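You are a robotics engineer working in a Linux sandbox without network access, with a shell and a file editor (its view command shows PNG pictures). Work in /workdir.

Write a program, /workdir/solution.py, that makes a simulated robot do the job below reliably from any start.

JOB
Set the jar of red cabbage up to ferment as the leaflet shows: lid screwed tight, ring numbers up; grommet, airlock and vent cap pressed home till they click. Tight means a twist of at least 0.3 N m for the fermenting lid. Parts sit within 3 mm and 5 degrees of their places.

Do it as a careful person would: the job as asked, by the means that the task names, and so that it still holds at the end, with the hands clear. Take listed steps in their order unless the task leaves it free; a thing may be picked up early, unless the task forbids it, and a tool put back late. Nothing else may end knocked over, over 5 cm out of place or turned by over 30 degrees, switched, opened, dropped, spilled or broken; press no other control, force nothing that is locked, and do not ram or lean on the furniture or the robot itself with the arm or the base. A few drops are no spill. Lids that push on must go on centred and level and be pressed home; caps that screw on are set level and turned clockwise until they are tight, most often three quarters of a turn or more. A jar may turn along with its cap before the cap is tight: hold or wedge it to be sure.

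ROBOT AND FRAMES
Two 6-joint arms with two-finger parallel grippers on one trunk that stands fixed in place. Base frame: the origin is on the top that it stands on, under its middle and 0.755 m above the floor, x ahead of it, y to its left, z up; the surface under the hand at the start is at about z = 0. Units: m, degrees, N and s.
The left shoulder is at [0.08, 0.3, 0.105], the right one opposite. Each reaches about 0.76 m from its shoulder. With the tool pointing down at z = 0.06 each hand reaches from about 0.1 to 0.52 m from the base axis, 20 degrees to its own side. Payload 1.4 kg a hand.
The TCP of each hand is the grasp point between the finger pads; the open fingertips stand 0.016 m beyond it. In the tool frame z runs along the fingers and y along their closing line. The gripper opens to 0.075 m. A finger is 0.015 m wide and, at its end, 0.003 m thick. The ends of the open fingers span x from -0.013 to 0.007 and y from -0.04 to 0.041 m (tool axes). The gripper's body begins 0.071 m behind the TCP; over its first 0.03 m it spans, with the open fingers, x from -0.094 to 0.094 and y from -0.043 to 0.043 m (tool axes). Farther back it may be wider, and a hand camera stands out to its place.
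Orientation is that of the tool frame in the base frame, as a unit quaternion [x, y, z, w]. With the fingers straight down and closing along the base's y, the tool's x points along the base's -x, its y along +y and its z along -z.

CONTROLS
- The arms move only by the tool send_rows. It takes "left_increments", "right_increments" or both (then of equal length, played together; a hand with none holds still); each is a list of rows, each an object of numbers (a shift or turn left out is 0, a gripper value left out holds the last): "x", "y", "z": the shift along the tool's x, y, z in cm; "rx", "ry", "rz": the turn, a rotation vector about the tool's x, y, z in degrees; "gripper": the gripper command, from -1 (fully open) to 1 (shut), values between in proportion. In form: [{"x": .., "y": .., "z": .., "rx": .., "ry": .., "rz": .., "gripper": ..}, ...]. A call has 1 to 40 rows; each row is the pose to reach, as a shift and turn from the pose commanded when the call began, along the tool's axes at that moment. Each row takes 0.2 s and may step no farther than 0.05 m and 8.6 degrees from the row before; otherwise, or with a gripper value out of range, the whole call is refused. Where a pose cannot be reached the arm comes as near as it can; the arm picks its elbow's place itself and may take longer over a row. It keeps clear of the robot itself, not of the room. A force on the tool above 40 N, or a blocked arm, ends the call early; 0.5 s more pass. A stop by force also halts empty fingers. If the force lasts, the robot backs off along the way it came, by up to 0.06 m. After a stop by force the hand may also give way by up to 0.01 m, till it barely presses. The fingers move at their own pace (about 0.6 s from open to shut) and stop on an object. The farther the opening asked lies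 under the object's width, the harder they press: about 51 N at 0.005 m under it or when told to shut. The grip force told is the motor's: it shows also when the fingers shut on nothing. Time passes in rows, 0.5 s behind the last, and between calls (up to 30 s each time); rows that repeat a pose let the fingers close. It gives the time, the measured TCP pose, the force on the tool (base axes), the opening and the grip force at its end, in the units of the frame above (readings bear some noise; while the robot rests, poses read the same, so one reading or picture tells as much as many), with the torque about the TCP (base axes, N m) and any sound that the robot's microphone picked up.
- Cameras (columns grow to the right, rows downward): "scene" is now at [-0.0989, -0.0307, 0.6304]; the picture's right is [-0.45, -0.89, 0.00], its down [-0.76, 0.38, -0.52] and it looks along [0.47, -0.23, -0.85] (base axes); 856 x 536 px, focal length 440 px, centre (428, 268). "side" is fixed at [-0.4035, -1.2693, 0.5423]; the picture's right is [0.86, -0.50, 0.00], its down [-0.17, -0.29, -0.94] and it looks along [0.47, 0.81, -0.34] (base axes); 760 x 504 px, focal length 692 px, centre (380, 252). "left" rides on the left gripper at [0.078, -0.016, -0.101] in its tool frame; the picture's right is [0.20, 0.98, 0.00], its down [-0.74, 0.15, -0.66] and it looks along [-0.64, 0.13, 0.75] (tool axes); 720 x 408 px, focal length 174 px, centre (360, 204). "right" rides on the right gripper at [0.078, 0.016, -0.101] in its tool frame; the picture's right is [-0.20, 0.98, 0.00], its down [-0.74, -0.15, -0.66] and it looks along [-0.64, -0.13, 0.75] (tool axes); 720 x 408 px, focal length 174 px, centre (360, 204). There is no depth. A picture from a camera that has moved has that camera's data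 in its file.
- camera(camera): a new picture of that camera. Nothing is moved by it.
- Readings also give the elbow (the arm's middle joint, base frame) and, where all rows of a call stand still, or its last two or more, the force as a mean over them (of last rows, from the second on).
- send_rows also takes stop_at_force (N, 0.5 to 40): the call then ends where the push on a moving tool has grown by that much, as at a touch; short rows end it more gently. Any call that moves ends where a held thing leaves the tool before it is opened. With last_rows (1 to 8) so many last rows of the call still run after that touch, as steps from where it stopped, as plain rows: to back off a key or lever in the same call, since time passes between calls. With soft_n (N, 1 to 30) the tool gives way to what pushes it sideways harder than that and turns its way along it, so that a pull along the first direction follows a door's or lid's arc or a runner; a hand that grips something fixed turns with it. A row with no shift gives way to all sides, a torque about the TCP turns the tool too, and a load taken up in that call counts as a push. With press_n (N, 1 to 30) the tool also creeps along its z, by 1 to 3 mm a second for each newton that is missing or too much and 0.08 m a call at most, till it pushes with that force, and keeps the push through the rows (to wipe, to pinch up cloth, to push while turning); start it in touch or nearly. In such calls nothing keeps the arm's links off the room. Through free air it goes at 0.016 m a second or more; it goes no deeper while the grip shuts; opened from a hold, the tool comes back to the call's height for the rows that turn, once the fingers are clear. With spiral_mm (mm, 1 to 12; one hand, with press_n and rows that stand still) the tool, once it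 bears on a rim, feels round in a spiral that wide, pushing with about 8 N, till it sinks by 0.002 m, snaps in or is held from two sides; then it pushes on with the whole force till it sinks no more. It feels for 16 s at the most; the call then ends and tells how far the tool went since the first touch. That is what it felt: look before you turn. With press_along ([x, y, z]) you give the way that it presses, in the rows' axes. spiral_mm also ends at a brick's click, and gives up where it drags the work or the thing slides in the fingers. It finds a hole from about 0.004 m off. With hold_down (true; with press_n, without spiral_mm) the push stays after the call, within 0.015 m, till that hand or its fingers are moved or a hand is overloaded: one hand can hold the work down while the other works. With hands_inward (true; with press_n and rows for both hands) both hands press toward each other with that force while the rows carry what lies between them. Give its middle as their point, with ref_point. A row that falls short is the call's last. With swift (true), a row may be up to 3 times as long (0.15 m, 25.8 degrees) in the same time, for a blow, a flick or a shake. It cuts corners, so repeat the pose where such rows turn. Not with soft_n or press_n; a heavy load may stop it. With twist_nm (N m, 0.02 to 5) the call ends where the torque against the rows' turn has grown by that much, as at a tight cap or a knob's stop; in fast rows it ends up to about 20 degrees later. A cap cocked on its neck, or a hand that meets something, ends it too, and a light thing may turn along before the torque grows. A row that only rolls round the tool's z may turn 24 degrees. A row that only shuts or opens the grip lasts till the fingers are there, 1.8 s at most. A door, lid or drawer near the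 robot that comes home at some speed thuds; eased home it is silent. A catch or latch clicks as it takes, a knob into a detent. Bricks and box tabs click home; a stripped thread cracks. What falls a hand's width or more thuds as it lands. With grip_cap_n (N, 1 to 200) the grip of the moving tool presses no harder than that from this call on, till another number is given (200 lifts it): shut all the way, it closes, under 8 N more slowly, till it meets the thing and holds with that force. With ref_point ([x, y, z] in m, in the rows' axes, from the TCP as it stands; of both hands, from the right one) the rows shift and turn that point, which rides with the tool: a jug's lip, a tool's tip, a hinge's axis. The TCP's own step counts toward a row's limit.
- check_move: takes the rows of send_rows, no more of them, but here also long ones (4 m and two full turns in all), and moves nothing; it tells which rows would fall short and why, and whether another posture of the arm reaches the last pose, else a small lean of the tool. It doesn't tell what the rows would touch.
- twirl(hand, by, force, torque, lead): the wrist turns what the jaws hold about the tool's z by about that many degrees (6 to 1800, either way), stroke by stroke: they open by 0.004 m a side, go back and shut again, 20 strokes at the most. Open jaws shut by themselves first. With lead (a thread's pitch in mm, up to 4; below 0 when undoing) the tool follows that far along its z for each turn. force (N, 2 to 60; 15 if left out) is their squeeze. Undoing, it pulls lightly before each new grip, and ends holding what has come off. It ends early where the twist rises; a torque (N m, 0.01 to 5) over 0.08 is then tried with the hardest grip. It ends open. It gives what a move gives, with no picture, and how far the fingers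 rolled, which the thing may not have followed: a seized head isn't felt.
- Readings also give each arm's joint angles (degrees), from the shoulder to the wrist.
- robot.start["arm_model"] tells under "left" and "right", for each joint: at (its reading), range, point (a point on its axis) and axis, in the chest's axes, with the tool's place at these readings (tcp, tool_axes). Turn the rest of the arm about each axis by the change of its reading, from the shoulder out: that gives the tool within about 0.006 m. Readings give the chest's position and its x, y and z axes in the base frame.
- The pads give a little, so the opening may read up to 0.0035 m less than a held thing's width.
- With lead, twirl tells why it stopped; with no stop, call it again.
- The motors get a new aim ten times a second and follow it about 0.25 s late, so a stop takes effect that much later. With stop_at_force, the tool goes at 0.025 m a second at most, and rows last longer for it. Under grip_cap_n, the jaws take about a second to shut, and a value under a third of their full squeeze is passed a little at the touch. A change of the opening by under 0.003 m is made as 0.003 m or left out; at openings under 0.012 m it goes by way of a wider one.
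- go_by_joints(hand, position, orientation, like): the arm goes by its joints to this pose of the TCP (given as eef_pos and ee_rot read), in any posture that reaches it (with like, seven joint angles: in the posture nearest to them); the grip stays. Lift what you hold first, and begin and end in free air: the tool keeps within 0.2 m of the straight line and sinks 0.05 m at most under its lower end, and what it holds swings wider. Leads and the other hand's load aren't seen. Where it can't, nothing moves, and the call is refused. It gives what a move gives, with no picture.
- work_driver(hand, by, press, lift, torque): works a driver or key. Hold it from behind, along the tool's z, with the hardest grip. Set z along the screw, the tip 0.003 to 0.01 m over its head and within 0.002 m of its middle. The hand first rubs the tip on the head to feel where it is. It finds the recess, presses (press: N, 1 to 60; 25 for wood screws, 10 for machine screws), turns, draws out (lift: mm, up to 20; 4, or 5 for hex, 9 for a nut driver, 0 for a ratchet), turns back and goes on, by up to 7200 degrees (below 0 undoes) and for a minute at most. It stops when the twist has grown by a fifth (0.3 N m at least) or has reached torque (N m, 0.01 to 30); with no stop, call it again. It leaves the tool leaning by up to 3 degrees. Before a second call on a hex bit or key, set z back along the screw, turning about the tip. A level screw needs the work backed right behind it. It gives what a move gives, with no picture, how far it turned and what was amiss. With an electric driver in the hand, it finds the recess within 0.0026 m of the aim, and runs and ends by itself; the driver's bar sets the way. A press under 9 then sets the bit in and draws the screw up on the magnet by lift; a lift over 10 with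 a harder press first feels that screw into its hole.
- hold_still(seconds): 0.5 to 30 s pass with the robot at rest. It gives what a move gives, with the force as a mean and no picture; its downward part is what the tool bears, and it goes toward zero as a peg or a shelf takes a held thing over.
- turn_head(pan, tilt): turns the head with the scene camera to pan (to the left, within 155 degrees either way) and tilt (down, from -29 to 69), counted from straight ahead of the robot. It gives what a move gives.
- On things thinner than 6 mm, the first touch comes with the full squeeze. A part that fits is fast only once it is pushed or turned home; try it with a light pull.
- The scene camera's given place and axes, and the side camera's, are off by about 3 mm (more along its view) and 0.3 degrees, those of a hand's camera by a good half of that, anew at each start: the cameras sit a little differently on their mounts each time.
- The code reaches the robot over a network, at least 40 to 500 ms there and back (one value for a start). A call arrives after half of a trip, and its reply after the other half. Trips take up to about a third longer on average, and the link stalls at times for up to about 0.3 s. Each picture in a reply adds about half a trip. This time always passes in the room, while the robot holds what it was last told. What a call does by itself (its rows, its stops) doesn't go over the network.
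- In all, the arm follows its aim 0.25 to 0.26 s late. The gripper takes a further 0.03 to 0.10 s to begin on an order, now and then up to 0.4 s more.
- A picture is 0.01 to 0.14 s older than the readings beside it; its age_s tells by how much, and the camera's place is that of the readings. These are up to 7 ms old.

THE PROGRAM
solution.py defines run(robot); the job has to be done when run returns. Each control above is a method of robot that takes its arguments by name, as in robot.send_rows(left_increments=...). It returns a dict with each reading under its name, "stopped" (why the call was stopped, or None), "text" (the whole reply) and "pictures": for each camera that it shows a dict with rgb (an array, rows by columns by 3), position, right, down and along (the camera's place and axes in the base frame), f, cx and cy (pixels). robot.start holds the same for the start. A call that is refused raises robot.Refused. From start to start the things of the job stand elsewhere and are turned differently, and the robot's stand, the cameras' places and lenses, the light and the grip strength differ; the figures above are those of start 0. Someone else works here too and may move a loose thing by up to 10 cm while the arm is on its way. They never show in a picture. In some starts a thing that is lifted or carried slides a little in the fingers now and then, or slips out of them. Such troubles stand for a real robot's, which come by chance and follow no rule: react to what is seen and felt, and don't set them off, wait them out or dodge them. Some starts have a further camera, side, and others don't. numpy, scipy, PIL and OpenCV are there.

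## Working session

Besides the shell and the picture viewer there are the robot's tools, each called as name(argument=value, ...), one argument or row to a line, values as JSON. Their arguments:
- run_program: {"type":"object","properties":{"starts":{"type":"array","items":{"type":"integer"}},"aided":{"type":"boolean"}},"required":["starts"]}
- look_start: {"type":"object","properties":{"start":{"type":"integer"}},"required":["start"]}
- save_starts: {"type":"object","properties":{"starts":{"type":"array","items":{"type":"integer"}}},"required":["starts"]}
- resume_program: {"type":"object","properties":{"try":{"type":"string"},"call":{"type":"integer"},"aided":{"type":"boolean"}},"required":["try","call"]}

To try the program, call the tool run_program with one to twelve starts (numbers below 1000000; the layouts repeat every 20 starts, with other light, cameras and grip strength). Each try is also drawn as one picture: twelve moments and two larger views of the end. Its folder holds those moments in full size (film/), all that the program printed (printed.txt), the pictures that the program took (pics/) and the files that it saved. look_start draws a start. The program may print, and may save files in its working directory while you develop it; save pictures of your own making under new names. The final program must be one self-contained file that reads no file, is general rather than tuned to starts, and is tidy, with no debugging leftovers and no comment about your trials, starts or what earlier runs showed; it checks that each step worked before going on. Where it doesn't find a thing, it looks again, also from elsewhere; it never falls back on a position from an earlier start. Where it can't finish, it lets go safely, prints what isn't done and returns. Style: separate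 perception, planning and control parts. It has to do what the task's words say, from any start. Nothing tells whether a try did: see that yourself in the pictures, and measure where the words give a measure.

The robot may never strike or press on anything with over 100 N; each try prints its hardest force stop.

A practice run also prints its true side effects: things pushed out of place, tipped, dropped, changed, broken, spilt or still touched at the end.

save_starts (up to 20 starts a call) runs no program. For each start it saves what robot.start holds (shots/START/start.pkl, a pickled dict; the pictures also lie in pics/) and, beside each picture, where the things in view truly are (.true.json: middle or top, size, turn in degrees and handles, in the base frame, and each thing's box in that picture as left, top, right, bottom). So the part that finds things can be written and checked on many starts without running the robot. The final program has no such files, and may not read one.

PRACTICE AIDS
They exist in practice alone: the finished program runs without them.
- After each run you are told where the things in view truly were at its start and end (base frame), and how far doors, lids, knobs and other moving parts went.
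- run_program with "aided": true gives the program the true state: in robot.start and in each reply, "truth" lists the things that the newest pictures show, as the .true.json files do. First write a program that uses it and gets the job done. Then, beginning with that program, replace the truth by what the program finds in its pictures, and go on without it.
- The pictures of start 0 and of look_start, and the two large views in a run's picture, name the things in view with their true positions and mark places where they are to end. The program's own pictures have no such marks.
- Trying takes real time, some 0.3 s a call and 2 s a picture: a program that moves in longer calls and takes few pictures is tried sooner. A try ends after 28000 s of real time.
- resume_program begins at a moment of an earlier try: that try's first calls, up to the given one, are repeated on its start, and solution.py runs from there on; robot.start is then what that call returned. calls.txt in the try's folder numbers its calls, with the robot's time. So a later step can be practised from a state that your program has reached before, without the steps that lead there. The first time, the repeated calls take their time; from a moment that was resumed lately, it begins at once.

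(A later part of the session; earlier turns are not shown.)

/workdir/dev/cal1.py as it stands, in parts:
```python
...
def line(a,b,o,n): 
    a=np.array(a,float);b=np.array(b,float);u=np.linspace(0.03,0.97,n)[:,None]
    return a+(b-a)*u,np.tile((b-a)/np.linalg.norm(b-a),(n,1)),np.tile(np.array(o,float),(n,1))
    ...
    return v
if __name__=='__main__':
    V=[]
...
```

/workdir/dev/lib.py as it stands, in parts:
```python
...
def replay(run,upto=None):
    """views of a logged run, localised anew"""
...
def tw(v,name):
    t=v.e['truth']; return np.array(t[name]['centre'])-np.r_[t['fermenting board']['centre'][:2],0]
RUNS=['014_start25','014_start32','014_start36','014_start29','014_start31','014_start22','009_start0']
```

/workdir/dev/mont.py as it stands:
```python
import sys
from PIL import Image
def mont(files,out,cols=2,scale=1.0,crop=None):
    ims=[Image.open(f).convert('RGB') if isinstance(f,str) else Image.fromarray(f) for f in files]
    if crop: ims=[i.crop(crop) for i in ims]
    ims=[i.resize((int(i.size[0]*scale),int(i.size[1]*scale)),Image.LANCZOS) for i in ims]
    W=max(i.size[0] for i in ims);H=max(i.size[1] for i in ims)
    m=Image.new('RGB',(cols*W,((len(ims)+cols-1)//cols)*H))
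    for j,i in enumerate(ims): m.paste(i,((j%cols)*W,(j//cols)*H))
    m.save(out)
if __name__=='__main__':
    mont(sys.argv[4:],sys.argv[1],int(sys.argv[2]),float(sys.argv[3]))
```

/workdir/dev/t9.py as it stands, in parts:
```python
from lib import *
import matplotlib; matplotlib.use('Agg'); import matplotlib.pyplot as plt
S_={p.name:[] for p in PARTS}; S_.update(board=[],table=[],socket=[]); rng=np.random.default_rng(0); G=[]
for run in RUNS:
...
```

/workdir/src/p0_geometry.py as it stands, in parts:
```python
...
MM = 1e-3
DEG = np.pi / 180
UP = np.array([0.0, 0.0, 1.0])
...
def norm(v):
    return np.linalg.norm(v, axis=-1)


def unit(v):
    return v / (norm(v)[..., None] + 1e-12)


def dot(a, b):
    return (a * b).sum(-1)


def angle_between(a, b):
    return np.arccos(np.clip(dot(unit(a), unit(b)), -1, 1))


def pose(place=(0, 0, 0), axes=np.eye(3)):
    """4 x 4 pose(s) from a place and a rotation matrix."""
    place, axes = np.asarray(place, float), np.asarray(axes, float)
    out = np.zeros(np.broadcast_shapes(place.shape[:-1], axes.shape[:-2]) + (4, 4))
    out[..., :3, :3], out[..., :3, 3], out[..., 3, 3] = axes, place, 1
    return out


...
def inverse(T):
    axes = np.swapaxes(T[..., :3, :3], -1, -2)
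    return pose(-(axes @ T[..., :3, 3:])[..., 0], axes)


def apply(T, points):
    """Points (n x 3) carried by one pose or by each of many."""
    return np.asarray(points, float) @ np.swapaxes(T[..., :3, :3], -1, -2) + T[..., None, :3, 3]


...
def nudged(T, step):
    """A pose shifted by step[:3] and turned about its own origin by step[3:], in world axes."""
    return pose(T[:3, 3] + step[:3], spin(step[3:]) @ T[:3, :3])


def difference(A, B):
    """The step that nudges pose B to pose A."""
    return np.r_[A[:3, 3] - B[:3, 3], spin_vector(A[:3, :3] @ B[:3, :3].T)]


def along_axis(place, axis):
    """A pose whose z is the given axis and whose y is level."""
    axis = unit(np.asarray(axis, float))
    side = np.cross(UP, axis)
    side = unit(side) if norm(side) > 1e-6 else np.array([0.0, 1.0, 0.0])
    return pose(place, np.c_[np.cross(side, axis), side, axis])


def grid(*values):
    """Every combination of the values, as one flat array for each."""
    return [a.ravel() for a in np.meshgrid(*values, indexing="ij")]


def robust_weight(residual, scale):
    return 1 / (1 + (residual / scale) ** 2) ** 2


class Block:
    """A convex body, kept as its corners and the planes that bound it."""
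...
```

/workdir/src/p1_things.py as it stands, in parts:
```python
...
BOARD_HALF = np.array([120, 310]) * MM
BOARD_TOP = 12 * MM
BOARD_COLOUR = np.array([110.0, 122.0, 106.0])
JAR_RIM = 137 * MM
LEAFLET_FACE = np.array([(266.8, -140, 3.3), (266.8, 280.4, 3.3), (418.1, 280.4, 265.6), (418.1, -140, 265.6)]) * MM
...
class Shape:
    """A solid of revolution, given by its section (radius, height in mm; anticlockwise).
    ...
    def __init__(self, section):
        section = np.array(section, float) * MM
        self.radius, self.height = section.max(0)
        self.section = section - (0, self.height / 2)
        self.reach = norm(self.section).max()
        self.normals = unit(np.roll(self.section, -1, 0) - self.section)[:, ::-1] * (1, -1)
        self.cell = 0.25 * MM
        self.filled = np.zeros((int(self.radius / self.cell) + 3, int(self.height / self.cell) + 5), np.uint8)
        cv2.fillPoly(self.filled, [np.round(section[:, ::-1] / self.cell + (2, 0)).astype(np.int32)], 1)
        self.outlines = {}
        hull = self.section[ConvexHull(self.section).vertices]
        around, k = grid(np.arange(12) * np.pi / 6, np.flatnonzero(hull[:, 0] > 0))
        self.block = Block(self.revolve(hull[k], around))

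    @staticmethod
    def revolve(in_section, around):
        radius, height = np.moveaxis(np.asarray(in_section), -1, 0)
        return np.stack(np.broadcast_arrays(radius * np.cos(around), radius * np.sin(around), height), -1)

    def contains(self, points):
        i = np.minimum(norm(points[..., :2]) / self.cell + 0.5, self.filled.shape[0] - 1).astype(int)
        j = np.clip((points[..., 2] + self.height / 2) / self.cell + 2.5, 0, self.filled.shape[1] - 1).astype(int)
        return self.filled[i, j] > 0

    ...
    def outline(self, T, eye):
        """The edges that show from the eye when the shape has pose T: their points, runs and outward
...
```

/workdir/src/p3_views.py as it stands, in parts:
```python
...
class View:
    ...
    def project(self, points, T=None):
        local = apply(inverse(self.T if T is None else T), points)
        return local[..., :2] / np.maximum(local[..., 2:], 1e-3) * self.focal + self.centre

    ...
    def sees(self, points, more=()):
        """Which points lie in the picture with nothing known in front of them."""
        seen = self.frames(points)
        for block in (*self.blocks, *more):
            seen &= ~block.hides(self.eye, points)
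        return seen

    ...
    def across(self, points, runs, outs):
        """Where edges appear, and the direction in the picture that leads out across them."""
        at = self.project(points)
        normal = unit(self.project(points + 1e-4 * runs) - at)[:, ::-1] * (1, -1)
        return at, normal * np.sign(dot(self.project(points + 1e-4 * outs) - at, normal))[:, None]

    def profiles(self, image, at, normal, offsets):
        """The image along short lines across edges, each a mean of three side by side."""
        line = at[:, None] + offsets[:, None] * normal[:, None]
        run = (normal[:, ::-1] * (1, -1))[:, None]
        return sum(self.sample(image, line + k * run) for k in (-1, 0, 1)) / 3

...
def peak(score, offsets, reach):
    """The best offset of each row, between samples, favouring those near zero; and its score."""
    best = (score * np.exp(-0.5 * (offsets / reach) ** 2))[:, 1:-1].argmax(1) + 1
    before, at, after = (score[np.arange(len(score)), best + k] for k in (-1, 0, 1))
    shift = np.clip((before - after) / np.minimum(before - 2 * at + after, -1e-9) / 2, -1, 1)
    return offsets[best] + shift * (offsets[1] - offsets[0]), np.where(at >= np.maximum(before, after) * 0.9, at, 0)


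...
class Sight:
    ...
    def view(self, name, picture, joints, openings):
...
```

View /workdir/start0/pics/000_scene.png

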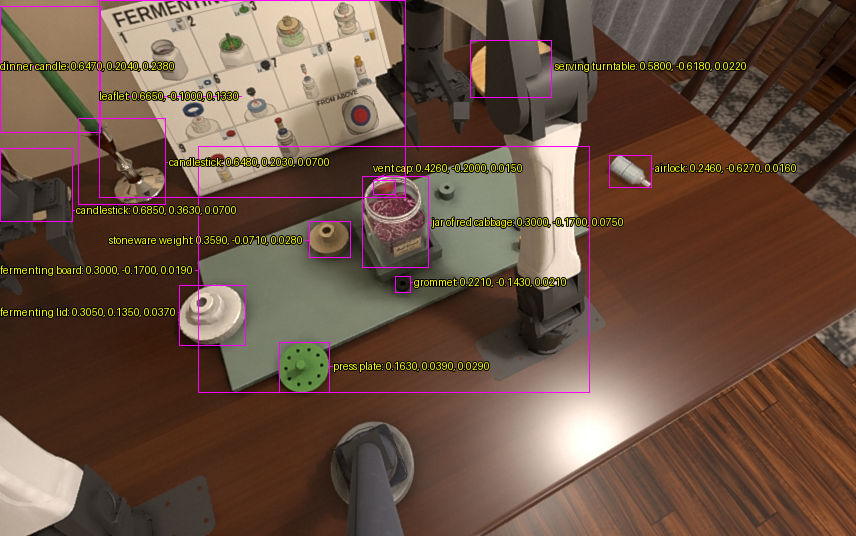

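View /workdir/v/a.png

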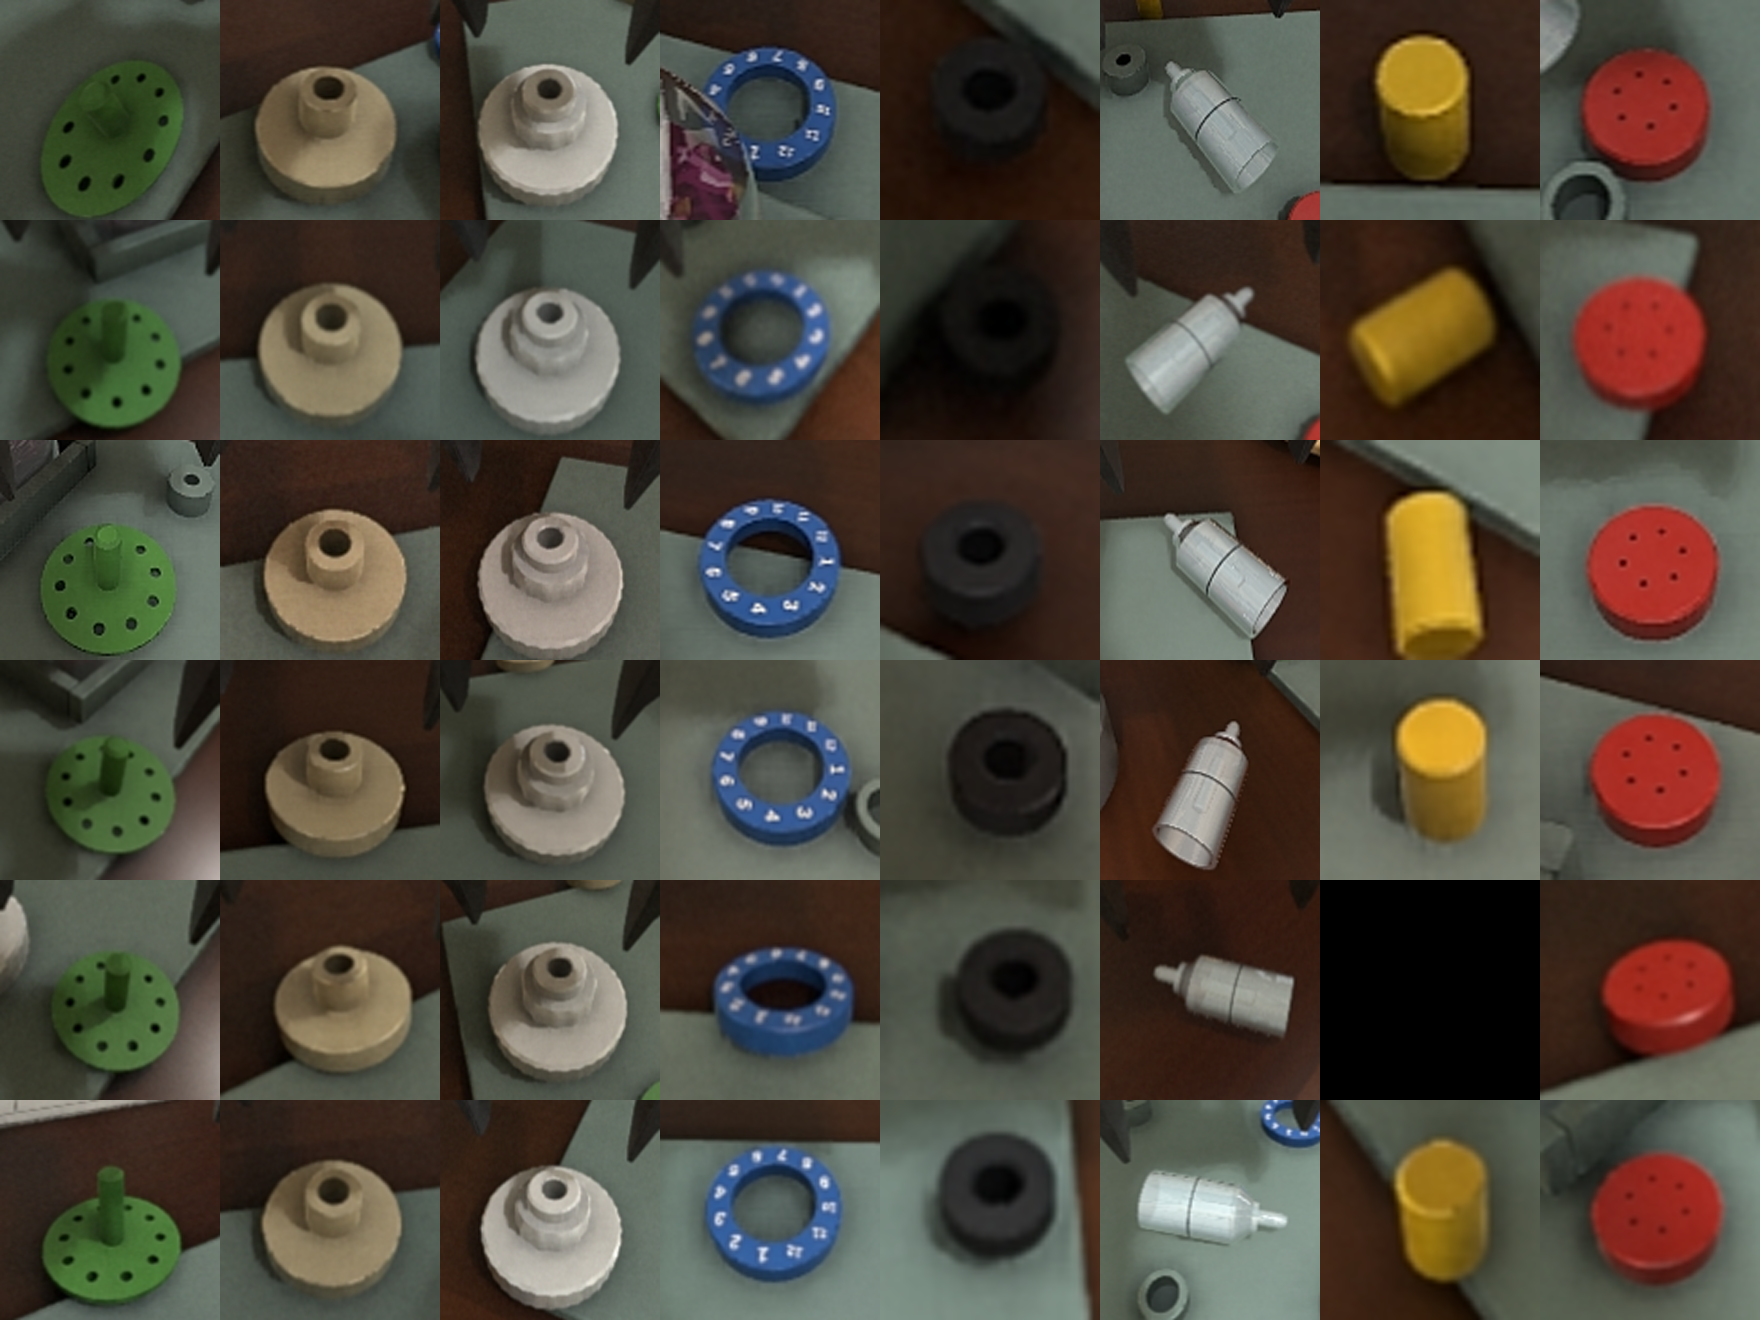

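```bash
cd /workdir && cat shots/0/pics/000_scene.true.json | head -c 4000; ls v runs
```

```text
{"time_s": 0.0, "things": [{"name": "press plate", "centre": [0.163, 0.039, 0.029], "size": [0.07, 0.07, 0.042], "yaw": 141.0, "tilt": 15, "foot_top_z": [-0.004, 0.063], "box": [279, 342, 329, 392]}, {"name": "stoneware weight", "centre": [0.359, -0.071, 0.028], "size": [0.066, 0.066, 0.031], "yaw": 69.0, "tilt": 0, "foot_top_z": [0.012, 0.043], "box": [309, 221, 350, 257]}, {"name": "day counter ring", "centre": [0.288, -0.486, 0.015], "size": [0.052, 0.052, 0.01], "yaw": 140.0, "tilt": 24, "foot_top_z": [-0.005, 0.035]}, {"name": "airlock float", "centre": [0.201, -0.357, 0.026], "size": [0.02, 0.02, 0.028], "yaw": -103.0, "tilt": 0, "foot_top_z": [0.012, 0.04]}, {"name": "fermenting lid", "centre": [0.305, 0.135, 0.037], "size": [0.091, 0.089, 0.049], "yaw": -39.0, "tilt": 0, "foot_top_z": [0.012, 0.061], "box": [179, 285, 245, 345]}, {"name": "grommet", "centre": [0.221, -0.143, 0.021], "size": [0.024, 0.023, 0.017], "yaw": 6.0, "tilt": 0, "foot_top_z": [0.012, 0.029], "box": [395, 276, 410, 292]}, {"name": "airlock", "centre": [0.246, -0.627, 0.016], "size": [0.032, 0.032, 0.077], "yaw": -76.0, "tilt": 90, "foot_top_z": [-0.003, 0.036], "box": [609, 155, 651, 187]}, {"name": "vent cap", "centre": [0.426, -0.2, 0.015], "size": [0.04, 0.04, 0.011], "yaw": -26.0, "tilt": 31, "foot_top_z": [-0.003, 0.033], "box": [373, 180, 395, 194]}, {"name": "jar of red cabbage", "centre": [0.3, -0.17, 0.075], "size": [0.088, 0.088, 0.125], "yaw": -90.0, "tilt": 0, "foot_top_z": [0.012, 0.137], "box": [362, 176, 428, 267]}, {"name": "fermenting board", "centre": [0.3, -0.17, 0.019], "size": [0.62, 0.24, 0.038], "yaw": -90.0, "tilt": 0, "foot_top_z": [0.0, 0.038], "box": [198, 146, 589,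 392]}, {"name": "candlestick", "centre": [0.648, 0.203, 0.07], "size": [0.09, 0.09, 0.14], "yaw": -88.0, "tilt": 0, "foot_top_z": [0.0, 0.14], "box": [78, 118, 165, 204]}, {"name": "dinner candle", "centre": [0.647, 0.204, 0.238], "size": [0.241, 0.021, 0.022], "yaw": 97.0, "tilt": 92, "foot_top_z": [0.117, 0.359], "box": [0, 6, 100, 132]}, {"name": "candlestick", "centre": [0.685, 0.363, 0.07], "size": [0.09, 0.09, 0.14], "yaw": -95.0, "tilt": 0, "foot_top_z": [0.0, 0.14], "box": [0, 148, 72, 221]}, {"name": "dinner candle", "centre": [0.684, 0.365, 0.238], "size": [0.241, 0.021, 0.022], "yaw": 89.0, "tilt": 92, "foot_top_z": [0.117, 0.359]}, {"name": "leaflet", "centre": [0.665, -0.1, 0.133], "size": [0.42, 0.193, 0.265], "yaw": -90.0, "tilt": 0, "foot_top_z": [0.0, 0.265], "box": [99, 0, 405, 197]}, {"name": "serving turntable", "centre": [0.58, -0.618, 0.022], "moves": "turns", "axis": [0.0, 0.0, 1.0], "pivot": [0.58, -0.618, 0.016], "now": -0.0, "shut_open": [0.0, 360.0], "box": [470, 40, 551, 97]}]}runs:
002_start4
003_start4
004_start4
005_start1
005_start3
006_start13
007_start13
008_start9
009_start0
010_start0
011_start0
012_start0
013_start0
014_start22
014_start25
014_start26
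014_start27
014_start29
014_start31
014_start32
014_start36

v:
a.png
leaf.png
m0.png
m12.png
m16.png
m4.png
m8.png
```

```bash
cd /workdir && python3 - <<'E'
import re
s=open('dev/t9.py').read()
s=s.replace("import matplotlib; matplotlib.use('Agg'); import matplotlib.pyplot as plt\n","")
s=s[:s.index("fig,ax=")]+'''
cols=dict(zip(S_,[(0,160,0),(210,180,140),(255,0,255),(0,0,255),(0,0,0),(0,200,200),(220,200,0),(255,0,0),(150,150,150),(139,69,19),(80,80,80)]))
im=np.full((600,1800,3),255,np.uint8)
for k in list(S_)[::-1]:
    if not S_[k]: continue
    C=np.concatenate(S_[k])+6; C=C[rng.permutation(len(C))[:1500]]; u=np.log(C[:,0]/C[:,1]); w=np.log(C[:,2]/C[:,1]); l=np.log(C.mean(1)/120)
    print(k,[np.percentile(x,[5,25,50,75,95]).round(2).tolist() for x in(u,w,l)])
    for j,(x,y) in enumerate(((u,w),(u,l),(w,l))):
        for a,b in zip(x,y): cv2.circle(im,(int(j*600+300+a*150),int(200-b*150)),1,cols[k],-1)
for j in range(3):
    cv2.line(im,(j*600+300,0),(j*600+300,600),(200,200,200)); cv2.line(im,(0,200),(1800,200),(200,200,200))
cv2.imwrite('v/a.png',im[...,::-1])
'''
open('dev/t9.py','w').write(s)
E
time PYTHONPATH=dev python3 dev/t9.py
```

```text
Traceback (most recent call last):
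  File "/workdir/dev/t9.py", line 1, in <module>
    from lib import *
  File "/workdir/dev/lib.py", line 2, in <module>
    exec(''.join(open(f).read() for f in sorted(glob.glob('/workdir/src/p*.py'))))
    ~~~~^^^^^^^^^^^^^^^^^^^^^^^^^^^^^^^^^^^^^^^^^^^^^^^^^^^^^^^^^^^^^^^^^^^^^^^^^^
  File "<string>", line 9, in <module>
ModuleNotFoundError: No module named 'cv2'

real	0m0.045s
user	0m0.037s
sys	0m0.008s
```

```bash
cd /workdir && echo $PYTHONPATH; time python3 dev/t9.py
```

```text
[[1.043 1.039 1.017 1.054 1.06  1.028 1.091 1.084 1.041]
 [0.896 0.905 0.88  1.145 1.114 1.06  0.986 0.994 0.958]
 [0.897 0.898 0.853 1.129 1.202 1.18  0.955 0.967 0.931]
 [1.009 1.006 0.997 1.251 1.302 1.311 0.865 0.912 0.886]
 [1.087 1.143 1.195 1.086 1.116 1.115 0.933 0.972 0.976]
 [0.871 0.87  0.833 0.996 0.997 0.961 0.822 0.802 0.761]
 [0.875 0.936 0.968 1.066 1.137 1.172 1.044 1.099 1.127]]
table [[0.09, 0.34, 0.42, 0.48, 0.56], [-0.53, -0.41, -0.34, -0.28, -0.12], [-1.23, -1.06, -0.91, -0.76, -0.04]]
board [[-0.12, -0.11, -0.1, -0.08, 0.03], [-0.22, -0.15, -0.13, -0.12, -0.08], [-0.66, -0.27, -0.08, 0.0, 0.18]]
vent cap [[0.58, 0.83, 0.96, 1.05, 1.19], [-0.26, -0.2, -0.17, -0.15, -0.12], [-1.25, -0.75, -0.37, -0.24, -0.13]]
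airlock float [[0.15, 0.2, 0.22, 0.25, 0.31], [-1.62, -1.29, -1.12, -0.94, -0.63], [-1.1, -0.62, -0.25, 0.17, 0.28]]
airlock [[-0.07, -0.06, -0.05, -0.05, -0.03], [-0.07, -0.05, -0.05, -0.04, -0.03], [0.2, 0.33, 0.42, 0.49, 0.57]]
grommet [[-0.04, 0.01, 0.04, 0.08, 0.2], [-0.2, -0.12, -0.08, -0.05, -0.03], [-2.26, -1.51, -1.18, -0.94, -0.76]]
day counter ring [[-0.5, -0.41, -0.33, -0.2, -0.08], [0.1, 0.21, 0.3, 0.36, 0.43], [-1.44, -0.88, -0.36, -0.08, 0.28]]
fermenting lid [[-0.02, 0.0, 0.01, 0.03, 0.08], [-0.2, -0.13, -0.09, -0.08, -0.07], [-0.51, -0.03, 0.3, 0.46, 0.55]]
stoneware weight [[0.02, 0.06, 0.09, 0.1, 0.15], [-0.34, -0.28, -0.26, -0.24, -0.21], [-0.75, -0.28, 0.16, 0.29, 0.39]]
press plate [[-0.43, -0.4, -0.37, -0.33, -0.27], [-0.77, -0.7, -0.62, -0.52, -0.43], [-0.7, -0.42, -0.18, -0.08, 0.05]]
real	0m14.546s
user	0m18.207s
sys	0m0.291s
```

View /workdir/v/a.png

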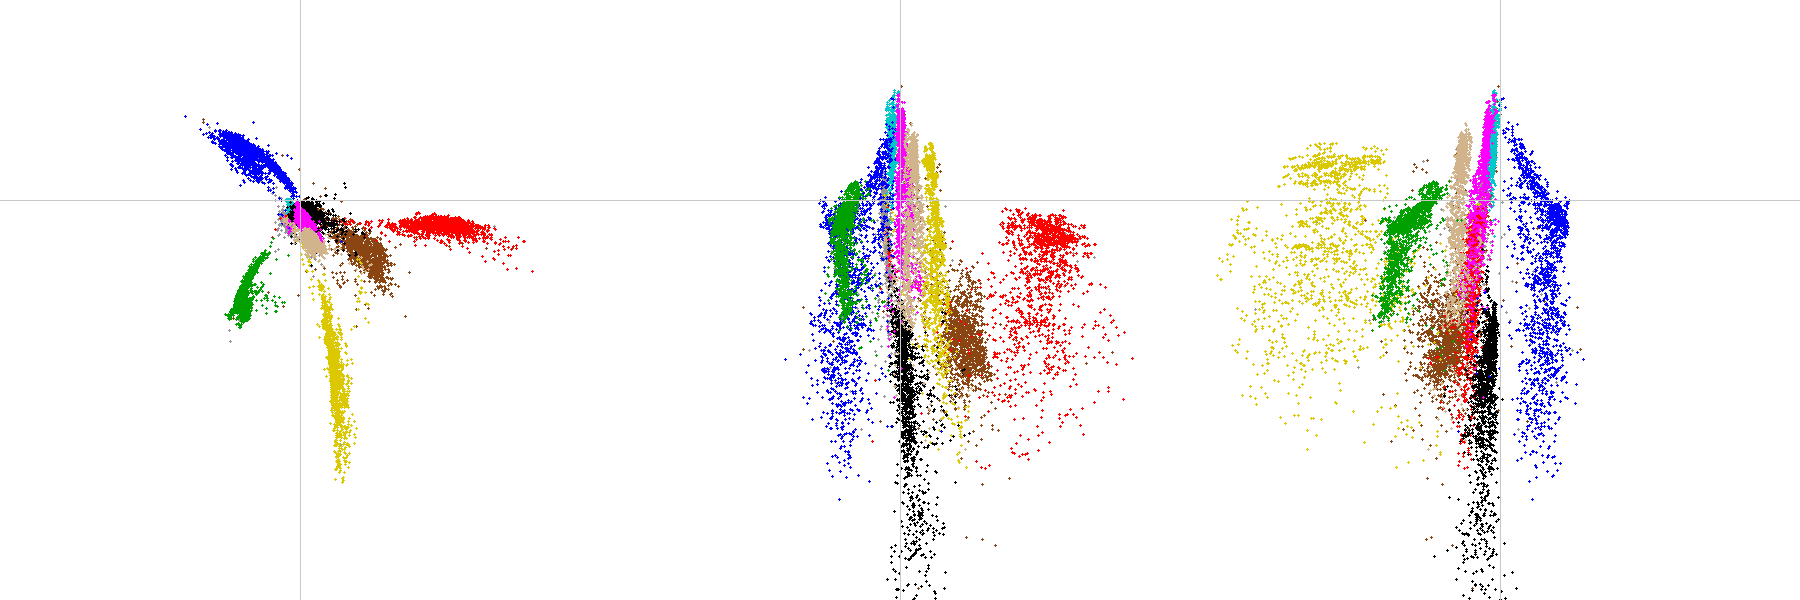

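```bash
cd /workdir && python3 - <<'E'
s=open('src/p1_things.py').read()
s=s.replace('''        hull = self.section[ConvexHull(self.section).vertices]
        around, k = grid(np.arange(12) * np.pi / 6, np.flatnonzero(hull[:, 0] > 0))
        self.block = Block(self.revolve(hull[k], around))
''','''        around, k = grid(np.arange(12) * np.pi / 6, np.flatnonzero(section[:, 0] > 0))
        self.corners = self.revolve(self.section[k], around)
''')
s=s.rstrip()+'''


class Solid:
    """A shape at a pose; it serves wherever a Block does."""

    def __init__(self, shape, T):
        self.shape, self.T = shape, T
        self.corners = apply(T, shape.corners)

    def moved(self, T):
        return Solid(self.shape, T @ self.T)

    def distance(self, points):
        local = apply(inverse(self.T), points)
        distance = norm(local) - self.shape.reach
        near = distance < 30 * MM
        distance[near] = self.shape.distance(local[near])
        return distance

    def hides(self, eye, points):
        eye, points = apply(inverse(self.T), [eye])[0], apply(inverse(self.T), points)
        rays, reach = unit(points - eye), self.shape.reach
        near = norm(np.cross(rays, eye)) < reach
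        lengths = -dot(rays[near], eye)[:, None] + np.arange(-reach, reach, 1 * MM)
        inside = self.shape.contains(eye + rays[near, None] * lengths[..., None])
        near[near] = (inside & (lengths < norm(points[near] - eye)[:, None])).any(1)
        return near
'''
open('src/p1_things.py','w').write(s)
E
cat > src/p1_z_parts.py <<'E'


class Colour:
    """A range of colours, as middle and spread of log(red/green), log(blue/green) and log(brightness)."""

    def __init__(self, middle, spread):
        self.middle, self.spread = np.float32(middle), np.float32(spread)

    @staticmethod
    def of(rgb):
        red, green, blue = np.moveaxis(np.maximum(rgb, 0) + 6, -1, 0)
        return np.log(np.stack([red / green, blue / green, (red + green + blue) / 360], -1))

    def misfit(self, colours):
        return np.square((colours - self.middle) / self.spread) @ np.ones(3, np.float32)


GROUNDS = (Colour((-0.09, -0.14, -0.2), (0.03, 0.045, 0.35)), Colour((0.42, -0.35, -0.9), (0.12, 0.12, 0.5)))


class Part:
    """What is known of a part beforehand."""

    def __init__(self, name, section, colour):
        self.name, self.shape, self.colour = name, Shape(section), colour


PLATE = Part("press plate", [(0, 0), (35, 0), (35, 4), (6, 4), (6, 42), (0, 42)],
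             Colour((-0.37, -0.62, -0.3), (0.08, 0.13, 0.45)))
WEIGHT = Part("stoneware weight", [(7, 0), (33, 0), (33, 14), (12, 14), (12, 31), (7, 31)],
              Colour((0.09, -0.28, 0.0), (0.05, 0.05, 0.35)))
LID = Part("fermenting lid", [(7, 16), (41.5, 16), (41.5, 0), (45, 0), (45, 20), (21, 20), (21, 37), (15, 37), (15, 49), (7, 49)],
           Colour((0.02, -0.11, 0.2), (0.035, 0.05, 0.35)))
RING = Part("day counter ring", [(16, 0), (26, 0), (26, 10), (16, 10)],
            Colour((-0.35, 0.3, -0.4), (0.14, 0.12, 0.6)))
GROMMET = Part("grommet", [(4, 0), (6.5, 0), (6.5, 9), (12, 9), (12, 17), (4, 17)],
               Colour((0.04, -0.08, -1.5), (0.07, 0.07, 0.4)))
AIRLOCK = Part("airlock", [(0, 0), (2.5, 0), (4, 3), (4, 15), (8, 15), (8, 19), (16, 28), (16, 77), (14.5, 77), (14.5, 30), (0, 30)],
               Colour((-0.04, -0.05, 0.35), (0.035, 0.035, 0.25)))
FLOAT = Part("airlock float", [(0, 26), (8.5, 26), (8.5, 0), (10, 0), (10, 28), (0, 28)],
             Colour((0.23, -1.15, -0.2), (0.08, 0.25, 0.55)))
CAP = Part("vent cap", [(0, 8), (16.5, 8), (16.5, 0), (20, 0), (20, 11), (0, 11)],
           Colour((0.98, -0.18, -0.45), (0.17, 0.07, 0.45)))
PARTS = (PLATE, WEIGHT, LID, RING, GROMMET, AIRLOCK, FLOAT, CAP)
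E
cat > src/p4_parts.py <<'E'


# ======================================================================================
# Perception: finding and measuring the parts
# ======================================================================================

def likeness(part, rgb):
    """How much (0 to 1) colours look like the part rather than like its surroundings."""
    colours = Colour.of(rgb)
    other = np.minimum(np.minimum(*[ground.misfit(colours) for ground in GROUNDS]) + 1, 14)
    return 1 / (1 + np.exp(np.minimum((part.colour.misfit(colours) - other) / 2, 30)))


def spread_of(place, tilt):
    """The covariance of a pose from the spread of its place and of its tilt."""
    return np.diag(np.r_[np.broadcast_to(place, 3), np.broadcast_to(tilt, 3)] ** 2)


class Edges:
    """The edges of a part that should show in a view, and where in the picture they are found."""

    def __init__(self, part, T, view, others, reach):
        self.view = view
        edges = part.shape.outline(T, view.eye)
        seen = view.sees(edges[0], others)
        points, runs, outs, self.outer = (column[seen] for column in edges)
        self.local = apply(inverse(T), points)
        self.shown = seen[edges[3]].mean()
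        if not seen.any():
            return
        at, self.normal = view.across(points, runs, outs)
        self.pixel = view.depth(T[:3, 3]) / view.focal
        self.reach = max(2.0, reach / self.pixel)
        step = 0.5 if self.reach < 5 else self.reach / 10
        band = int(np.clip(2 * MM / self.pixel, 2.5, 6) / step + 1.5)
        offsets = np.arange(-np.ceil(self.reach / step) - band - 1, np.ceil(self.reach / step) + band + 1.5) * step
        rgb = view.profiles(view.image, at, self.normal, offsets)
        like = np.cumsum(likeness(part, rgb), 1)
        inside = (like[:, band - 1:-band - 1] - like[:, :-2 * band]) / (band - 1)
        outside = (like[:, 2 * band:] - like[:, band + 1:1 - band or None]) / (band - 1)
        change = norm(rgb[:, 2:] - rgb[:, :-2])[:, band - 1:1 - band or None]
        fitting = np.where(self.outer[:, None], (inside + 0.05) * (1.25 - outside), np.maximum(inside, outside) + 0.05)
        offset, strength = peak(change * fitting, offsets[band:-band], self.reach * 0.8)
        self.target = at + offset[:, None] * self.normal
        self.trust = np.clip(strength / 6 - 0.25, 0, 1) * np.where(self.outer, 1, 0.5 if self.reach < 5 else 0)
        self.contrast = (inside - outside)[:, inside.shape[1] // 2]

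    def equations(self, T):
        """Misses in pixels, and their change with the part's pose."""
        points = apply(T, self.local)
        slope = self.view.slope(points, self.normal)
        return dot(self.target - self.view.project(points), self.normal), np.c_[slope, np.cross(points - T[:3, 3], slope)]


class Sighting:
    """A part's pose as fitted to its edges in some views, starting from a guess with a covariance.

    `match` is the share of its outline that has the part's colour on the inside only, `sharp` the
    share that lies on an edge of the picture, and `shown` how many whole outlines were in sight.
    """

    def __init__(self, part, views, guess, cov, others=(), reaches=(8, 5, 3, 1.5, 1)):
        self.part, self.T, self.cov, self.views = part, guess, cov, views
        self.match = self.sharp = self.shown = 0.0
        prior = np.linalg.inv(cov)
        for reach in reaches:
            found = [Edges(part, self.T, view, others, reach * MM) for view in views]
            found = [edges for edges in found if edges.shown > 0.1]
            if not found:
                return
            for _ in range(3):
                information, pull, fits = prior.copy(), prior @ difference(guess, self.T), []
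                for edges in found:
                    misses, rows = edges.equations(self.T)
                    weight = edges.trust * robust_weight(misses, edges.reach * 0.6) / (0.25 * edges.reach) ** 2
                    information += rows.T @ (rows * weight[:, None])
                    pull += rows.T @ (weight * misses)
                    fits.append(np.mean((edges.trust * (np.abs(misses) < 0.9))[edges.outer]))
                self.T = nudged(self.T, np.linalg.solve(information, pull))
        self.edges = found
        self.cov = np.linalg.inv(information)
        self.shown = sum(edges.shown for edges in found)
        weights = [edges.shown / edges.pixel for edges in found]
        self.match = np.average([edges.contrast[edges.outer].mean() for edges in found], weights=weights)
        self.sharp = np.average(fits, weights=weights)

    @property
    def place(self):
        return self.T[:3, 3]

    @property
    def axis(self):
        return self.T[:3, 2]

    @property
    def solid(self):
        return Solid(self.part.shape, self.T)

    @property
    def quality(self):
        return (self.match + self.sharp) / 2 * min(1.0, 0.5 + self.shown / 2)


def resting(part, x, y, axis):
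    """The pose of a part that rests at a spot of the board or the table."""
    T = along_axis((x, y, 0), axis)
    T[2, 3] = BOARD_TOP * (np.abs([x, y]) < BOARD_HALF).all() - apply(T, part.shape.corners)[:, 2].min()
    return T


def blobs(part, view):
    """Spots on the table where the view shows a patch of about the part's colour and size."""
    mask = (likeness(part, cv2.GaussianBlur(view.image, (0, 0), 0.8)) > 0.5).astype(np.uint8)
    mask = cv2.morphologyEx(cv2.morphologyEx(mask, cv2.MORPH_CLOSE, np.ones((3, 3))), cv2.MORPH_OPEN, np.ones((3, 3)))
    _, _, stats, centres = cv2.connectedComponentsWithStats(mask)
    rays = np.c_[(centres[1:] - view.centre) / view.focal, np.ones(len(centres) - 1)]
    depth = (BOARD_TOP + 6 * MM - view.eye[2]) / np.minimum(rays @ view.T[2, :3], -1e-3)
    spots = view.eye + depth[:, None] * rays @ view.T[:3, :3].T
    area = stats[1:, cv2.CC_STAT_AREA] * (depth / view.focal) ** 2 / norm(rays)
    share = area / (np.pi * part.shape.radius * max(part.shape.radius, part.shape.height / 2))
    fits = (share > 0.2) & (share < 2.5) & (np.abs(spots[:, :2]) < WORK_AREA).all(1) & view.sees(spots)
    return spots[fits], np.exp(-np.log(share[fits]) ** 2)


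def sharpest(views, point, count, others=()):
    """The views that show a point best."""
    points = point + np.r_[np.eye(3), -np.eye(3)[:2]] * 12 * MM
    worth = [view.sees(points, others).mean() ** 2 * view.focal / norm(point - view.eye) * (view.fit > 0.4) for view in views]
    return [views[i] for i in np.argsort(worth)[::-1][:count] if worth[i] > 0]


def examine(part, views, spot, others=()):
    """The best fit of a part that rests near a spot, whichever way it lies."""
    headings = np.arange(8) * np.pi / 4
    lying = list(np.c_[np.cos(headings), np.sin(headings), np.zeros(8)])
    axes = lying if part is AIRLOCK else [UP] + (lying if part in (GROMMET, FLOAT) else [])
    views = sharpest(views, spot, 4, others)
    cov = spread_of((20 * MM, 20 * MM, 5 * MM), 15 * DEG)
    tries = [Sighting(part, views[:2], resting(part, *spot[:2], axis), cov, others, (10, 6, 3, 2)) for axis in axes]
    tries = sorted(tries, key=lambda sighting: -sighting.quality)[:3]
    return max((Sighting(part, views, sighting.T, cov, others) for sighting in tries), key=lambda sighting: sighting.quality)


def search(part, views, others=()):
    """The best sighting of a part that rests anywhere in the views, or None."""
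    spots, worth = (np.concatenate(column) for column in zip(*[blobs(part, view) for view in views]))
    for body in others:
        worth = worth * (body.distance(spots) > 0)
    best = None
    for _ in range(5):
        near = norm(spots[:, None] - spots) < 15 * MM
        if not worth.any() or (best and best.quality > 0.7):
            break
        group = near[(near @ worth * (worth > 0)).argmax()]
        sighting = examine(part, views, np.average(spots[group], 0, worth[group]), others)
        worth = worth * ~group
        if sighting.quality > (best.quality if best else 0.3):
            best = sighting
    return best
E
sed -i 's/^JAR_RIM = 137 \* MM/JAR_RIM = 137 * MM\nWORK_AREA = np.array([290, 620]) * MM/' src/p1_things.py
cat > dev/t10.py <<'E'
from lib import *
def crop(v,s,size=220,extra=()):
    c=v.project(s.place[None])[0]; r=s.part.shape.reach*1.35*v.focal/v.depth(s.place)*max(1,norm(s.place-v.eye)/v.depth(s.place))**.7
    sc=size/2/r; M=np.array([[sc,0,size/2-sc*c[0]],[0,sc,size/2-sc*c[1]]])
    im=cv2.warpAffine((np.clip(v.image/255,0,1)**.75*255).astype(np.uint8),M,(size,size),flags=cv2.INTER_CUBIC)
    for q in (s,*extra):
      P,_,_,outer=q.part.shape.outline(q.T,v.eye); ok=v.sees(P)
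      for p,o in zip(v.project(P[ok])@M[:,:2].T+M[:,2],outer[ok]): cv2.circle(im,(int(p[0]*16),int(p[1]*16)),12,(255,0,255) if o else (0,255,255),-1,cv2.LINE_AA,4)
    return im
if __name__=='__main__':
  ims=[]; out={}
  for run in RUNS:
    S,V=replay(run); sv=[v for v in V if v.tag in('start','survey')]; others=[]; line=run
    for p in (PLATE,RING,CAP,FLOAT,WEIGHT,LID,AIRLOCK,GROMMET):
        t=time.time(); s=search(p,sv,others); t=time.time()-t
        if s is None: line+=f' | {p.name[-5:]} NONE'; ims.append(np.zeros((220,220,3),np.uint8)); continue
        others.append(s.solid); tr=sv[-1].e['truth'].get(p.name)
        line+=f' | {p.name[-5:]} q{s.match:.2f},{s.sharp:.2f} '+('e%.1f t%d/%d'%(norm(s.place-tw(sv[-1],p.name))*1e3,angle_between(s.axis,UP)/DEG,tr['tilt']) if tr else '')+f' {t:.1f}s'
        ims.append(crop(s.views[0],s)); out[run,p.name]=s.T
    print(line)
  mont(ims,'v/a.png',8); pickle.dump(out,open('dev/poses.pkl','wb'))
E
time python3 dev/t10.py
```

```text
014_start25 | plate q0.96,0.94 e1.7 t0/0 0.2s |  ring q0.42,0.47 e6.6 t17/0 0.4s | t cap q0.71,0.34 e1.7 t18/0 0.2s | float q0.90,0.88 e7.9 t0/0 0.5s | eight q0.44,0.50 e4.8 t12/0 0.6s | g lid q0.94,0.95 e1.3 t0/0 0.3s | rlock q0.45,0.53 e1.9 t89/90 1.4s | ommet q0.77,0.80 e4.5 t39/0 0.5s
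014_start32 | plate q0.76,0.73 e1.5 t2/0 0.2s |  ring q0.84,0.82 e2.5 t1/0 0.2s | t cap q0.55,0.33 e4.2 t12/0 0.2s | float q0.70,0.84 e0.8 t88/88 0.4s | eight q0.56,0.48 e11.7 t10/0 0.4s | g lid q0.84,0.71 e10.8 t0/0 0.2s | rlock q0.55,0.49 e3.4 t89/90 1.4s | ommet q0.65,0.79 e13.5 t130/0 0.5s
014_start36 | plate q0.96,0.95 e1.7 t1/0 0.2s |  ring q0.92,0.84 e0.5 t0/0 0.2s | t cap q0.63,0.82 e2.0 t1/0 0.2s | float q0.85,1.00 e6.7 t92/90 0.4s | eight q0.62,0.53 e2.7 t2/0 0.6s | g lid q0.82,0.70 e0.9 t0/0 0.3s | rlock q0.61,0.82 e1.1 t91/91 0.5s | ommet q0.60,0.57 e9.0 t95/0 1.7s
014_start29 | plate q0.95,0.92 e1.2 t1/0 0.2s |  ring q0.82,0.78 e1.4 t2/0 0.2s | t cap q0.44,0.44 e2.5 t8/0 0.2s | float q0.85,0.75 e0.5 t3/0 0.4s | eight q0.92,0.89 e0.7 t12/13 0.3s | g lid q0.77,0.61 e5.0 t10/0 0.7s | rlock q0.65,0.27 e3.8 t97/90 1.5s | ommet q0.81,0.91 e5.0 t47/0 0.6s
014_start31 | plate q0.97,1.00 e1.3 t1/0 0.3s |  ring q0.81,0.84 e1.1 t23/24 0.3s | t cap q0.82,0.87 e0.7 t18/20 0.2s | float NONE | eight q0.70,0.63 e1.7 t15/16 0.6s | g lid q0.86,0.89 e2.2 t0/0 0.3s | rlock q0.70,0.77 e4.1 t103/90 0.5s | ommet q0.64,0.79 e2.8 t33/0 0.7s
014_start22 | plate q0.59,0.48 e1.8 t12/13 0.4s |  ring q0.86,0.80 e0.7 t3/0 0.3s | t cap q0.73,0.01 e3.1 t5/0 0.3s | float q0.94,0.99 e2.4 t0/0 0.5s | eight q0.89,0.91 e2.6 t0/0 0.3s | g lid q0.96,0.99 e2.1 t0/0 0.3s | rlock q0.64,0.77 e0.7 t89/90 0.6s | ommet q0.75,0.94 e1.7 t5/0 0.7s
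009_start0 | plate q0.94,0.97 e0.8 t16/15 0.3s |  ring q0.73,0.73 e1.6 t23/24 0.3s | t cap q0.83,0.92 e1.3 t30/31 0.3s | float q0.84,0.97 e1.9 t5/0 0.5s | eight q0.55,0.29 e4.4 t13/0 0.7s | g lid q0.84,0.94 e3.3 t0/0 0.3s | rlock q0.63,0.65 e3.4 t97/90 1.4s | ommet q0.59,0.76 e8.6 t36/0 1.8s
real	0m42.195s
user	0m46.206s
sys	0m0.587s
```

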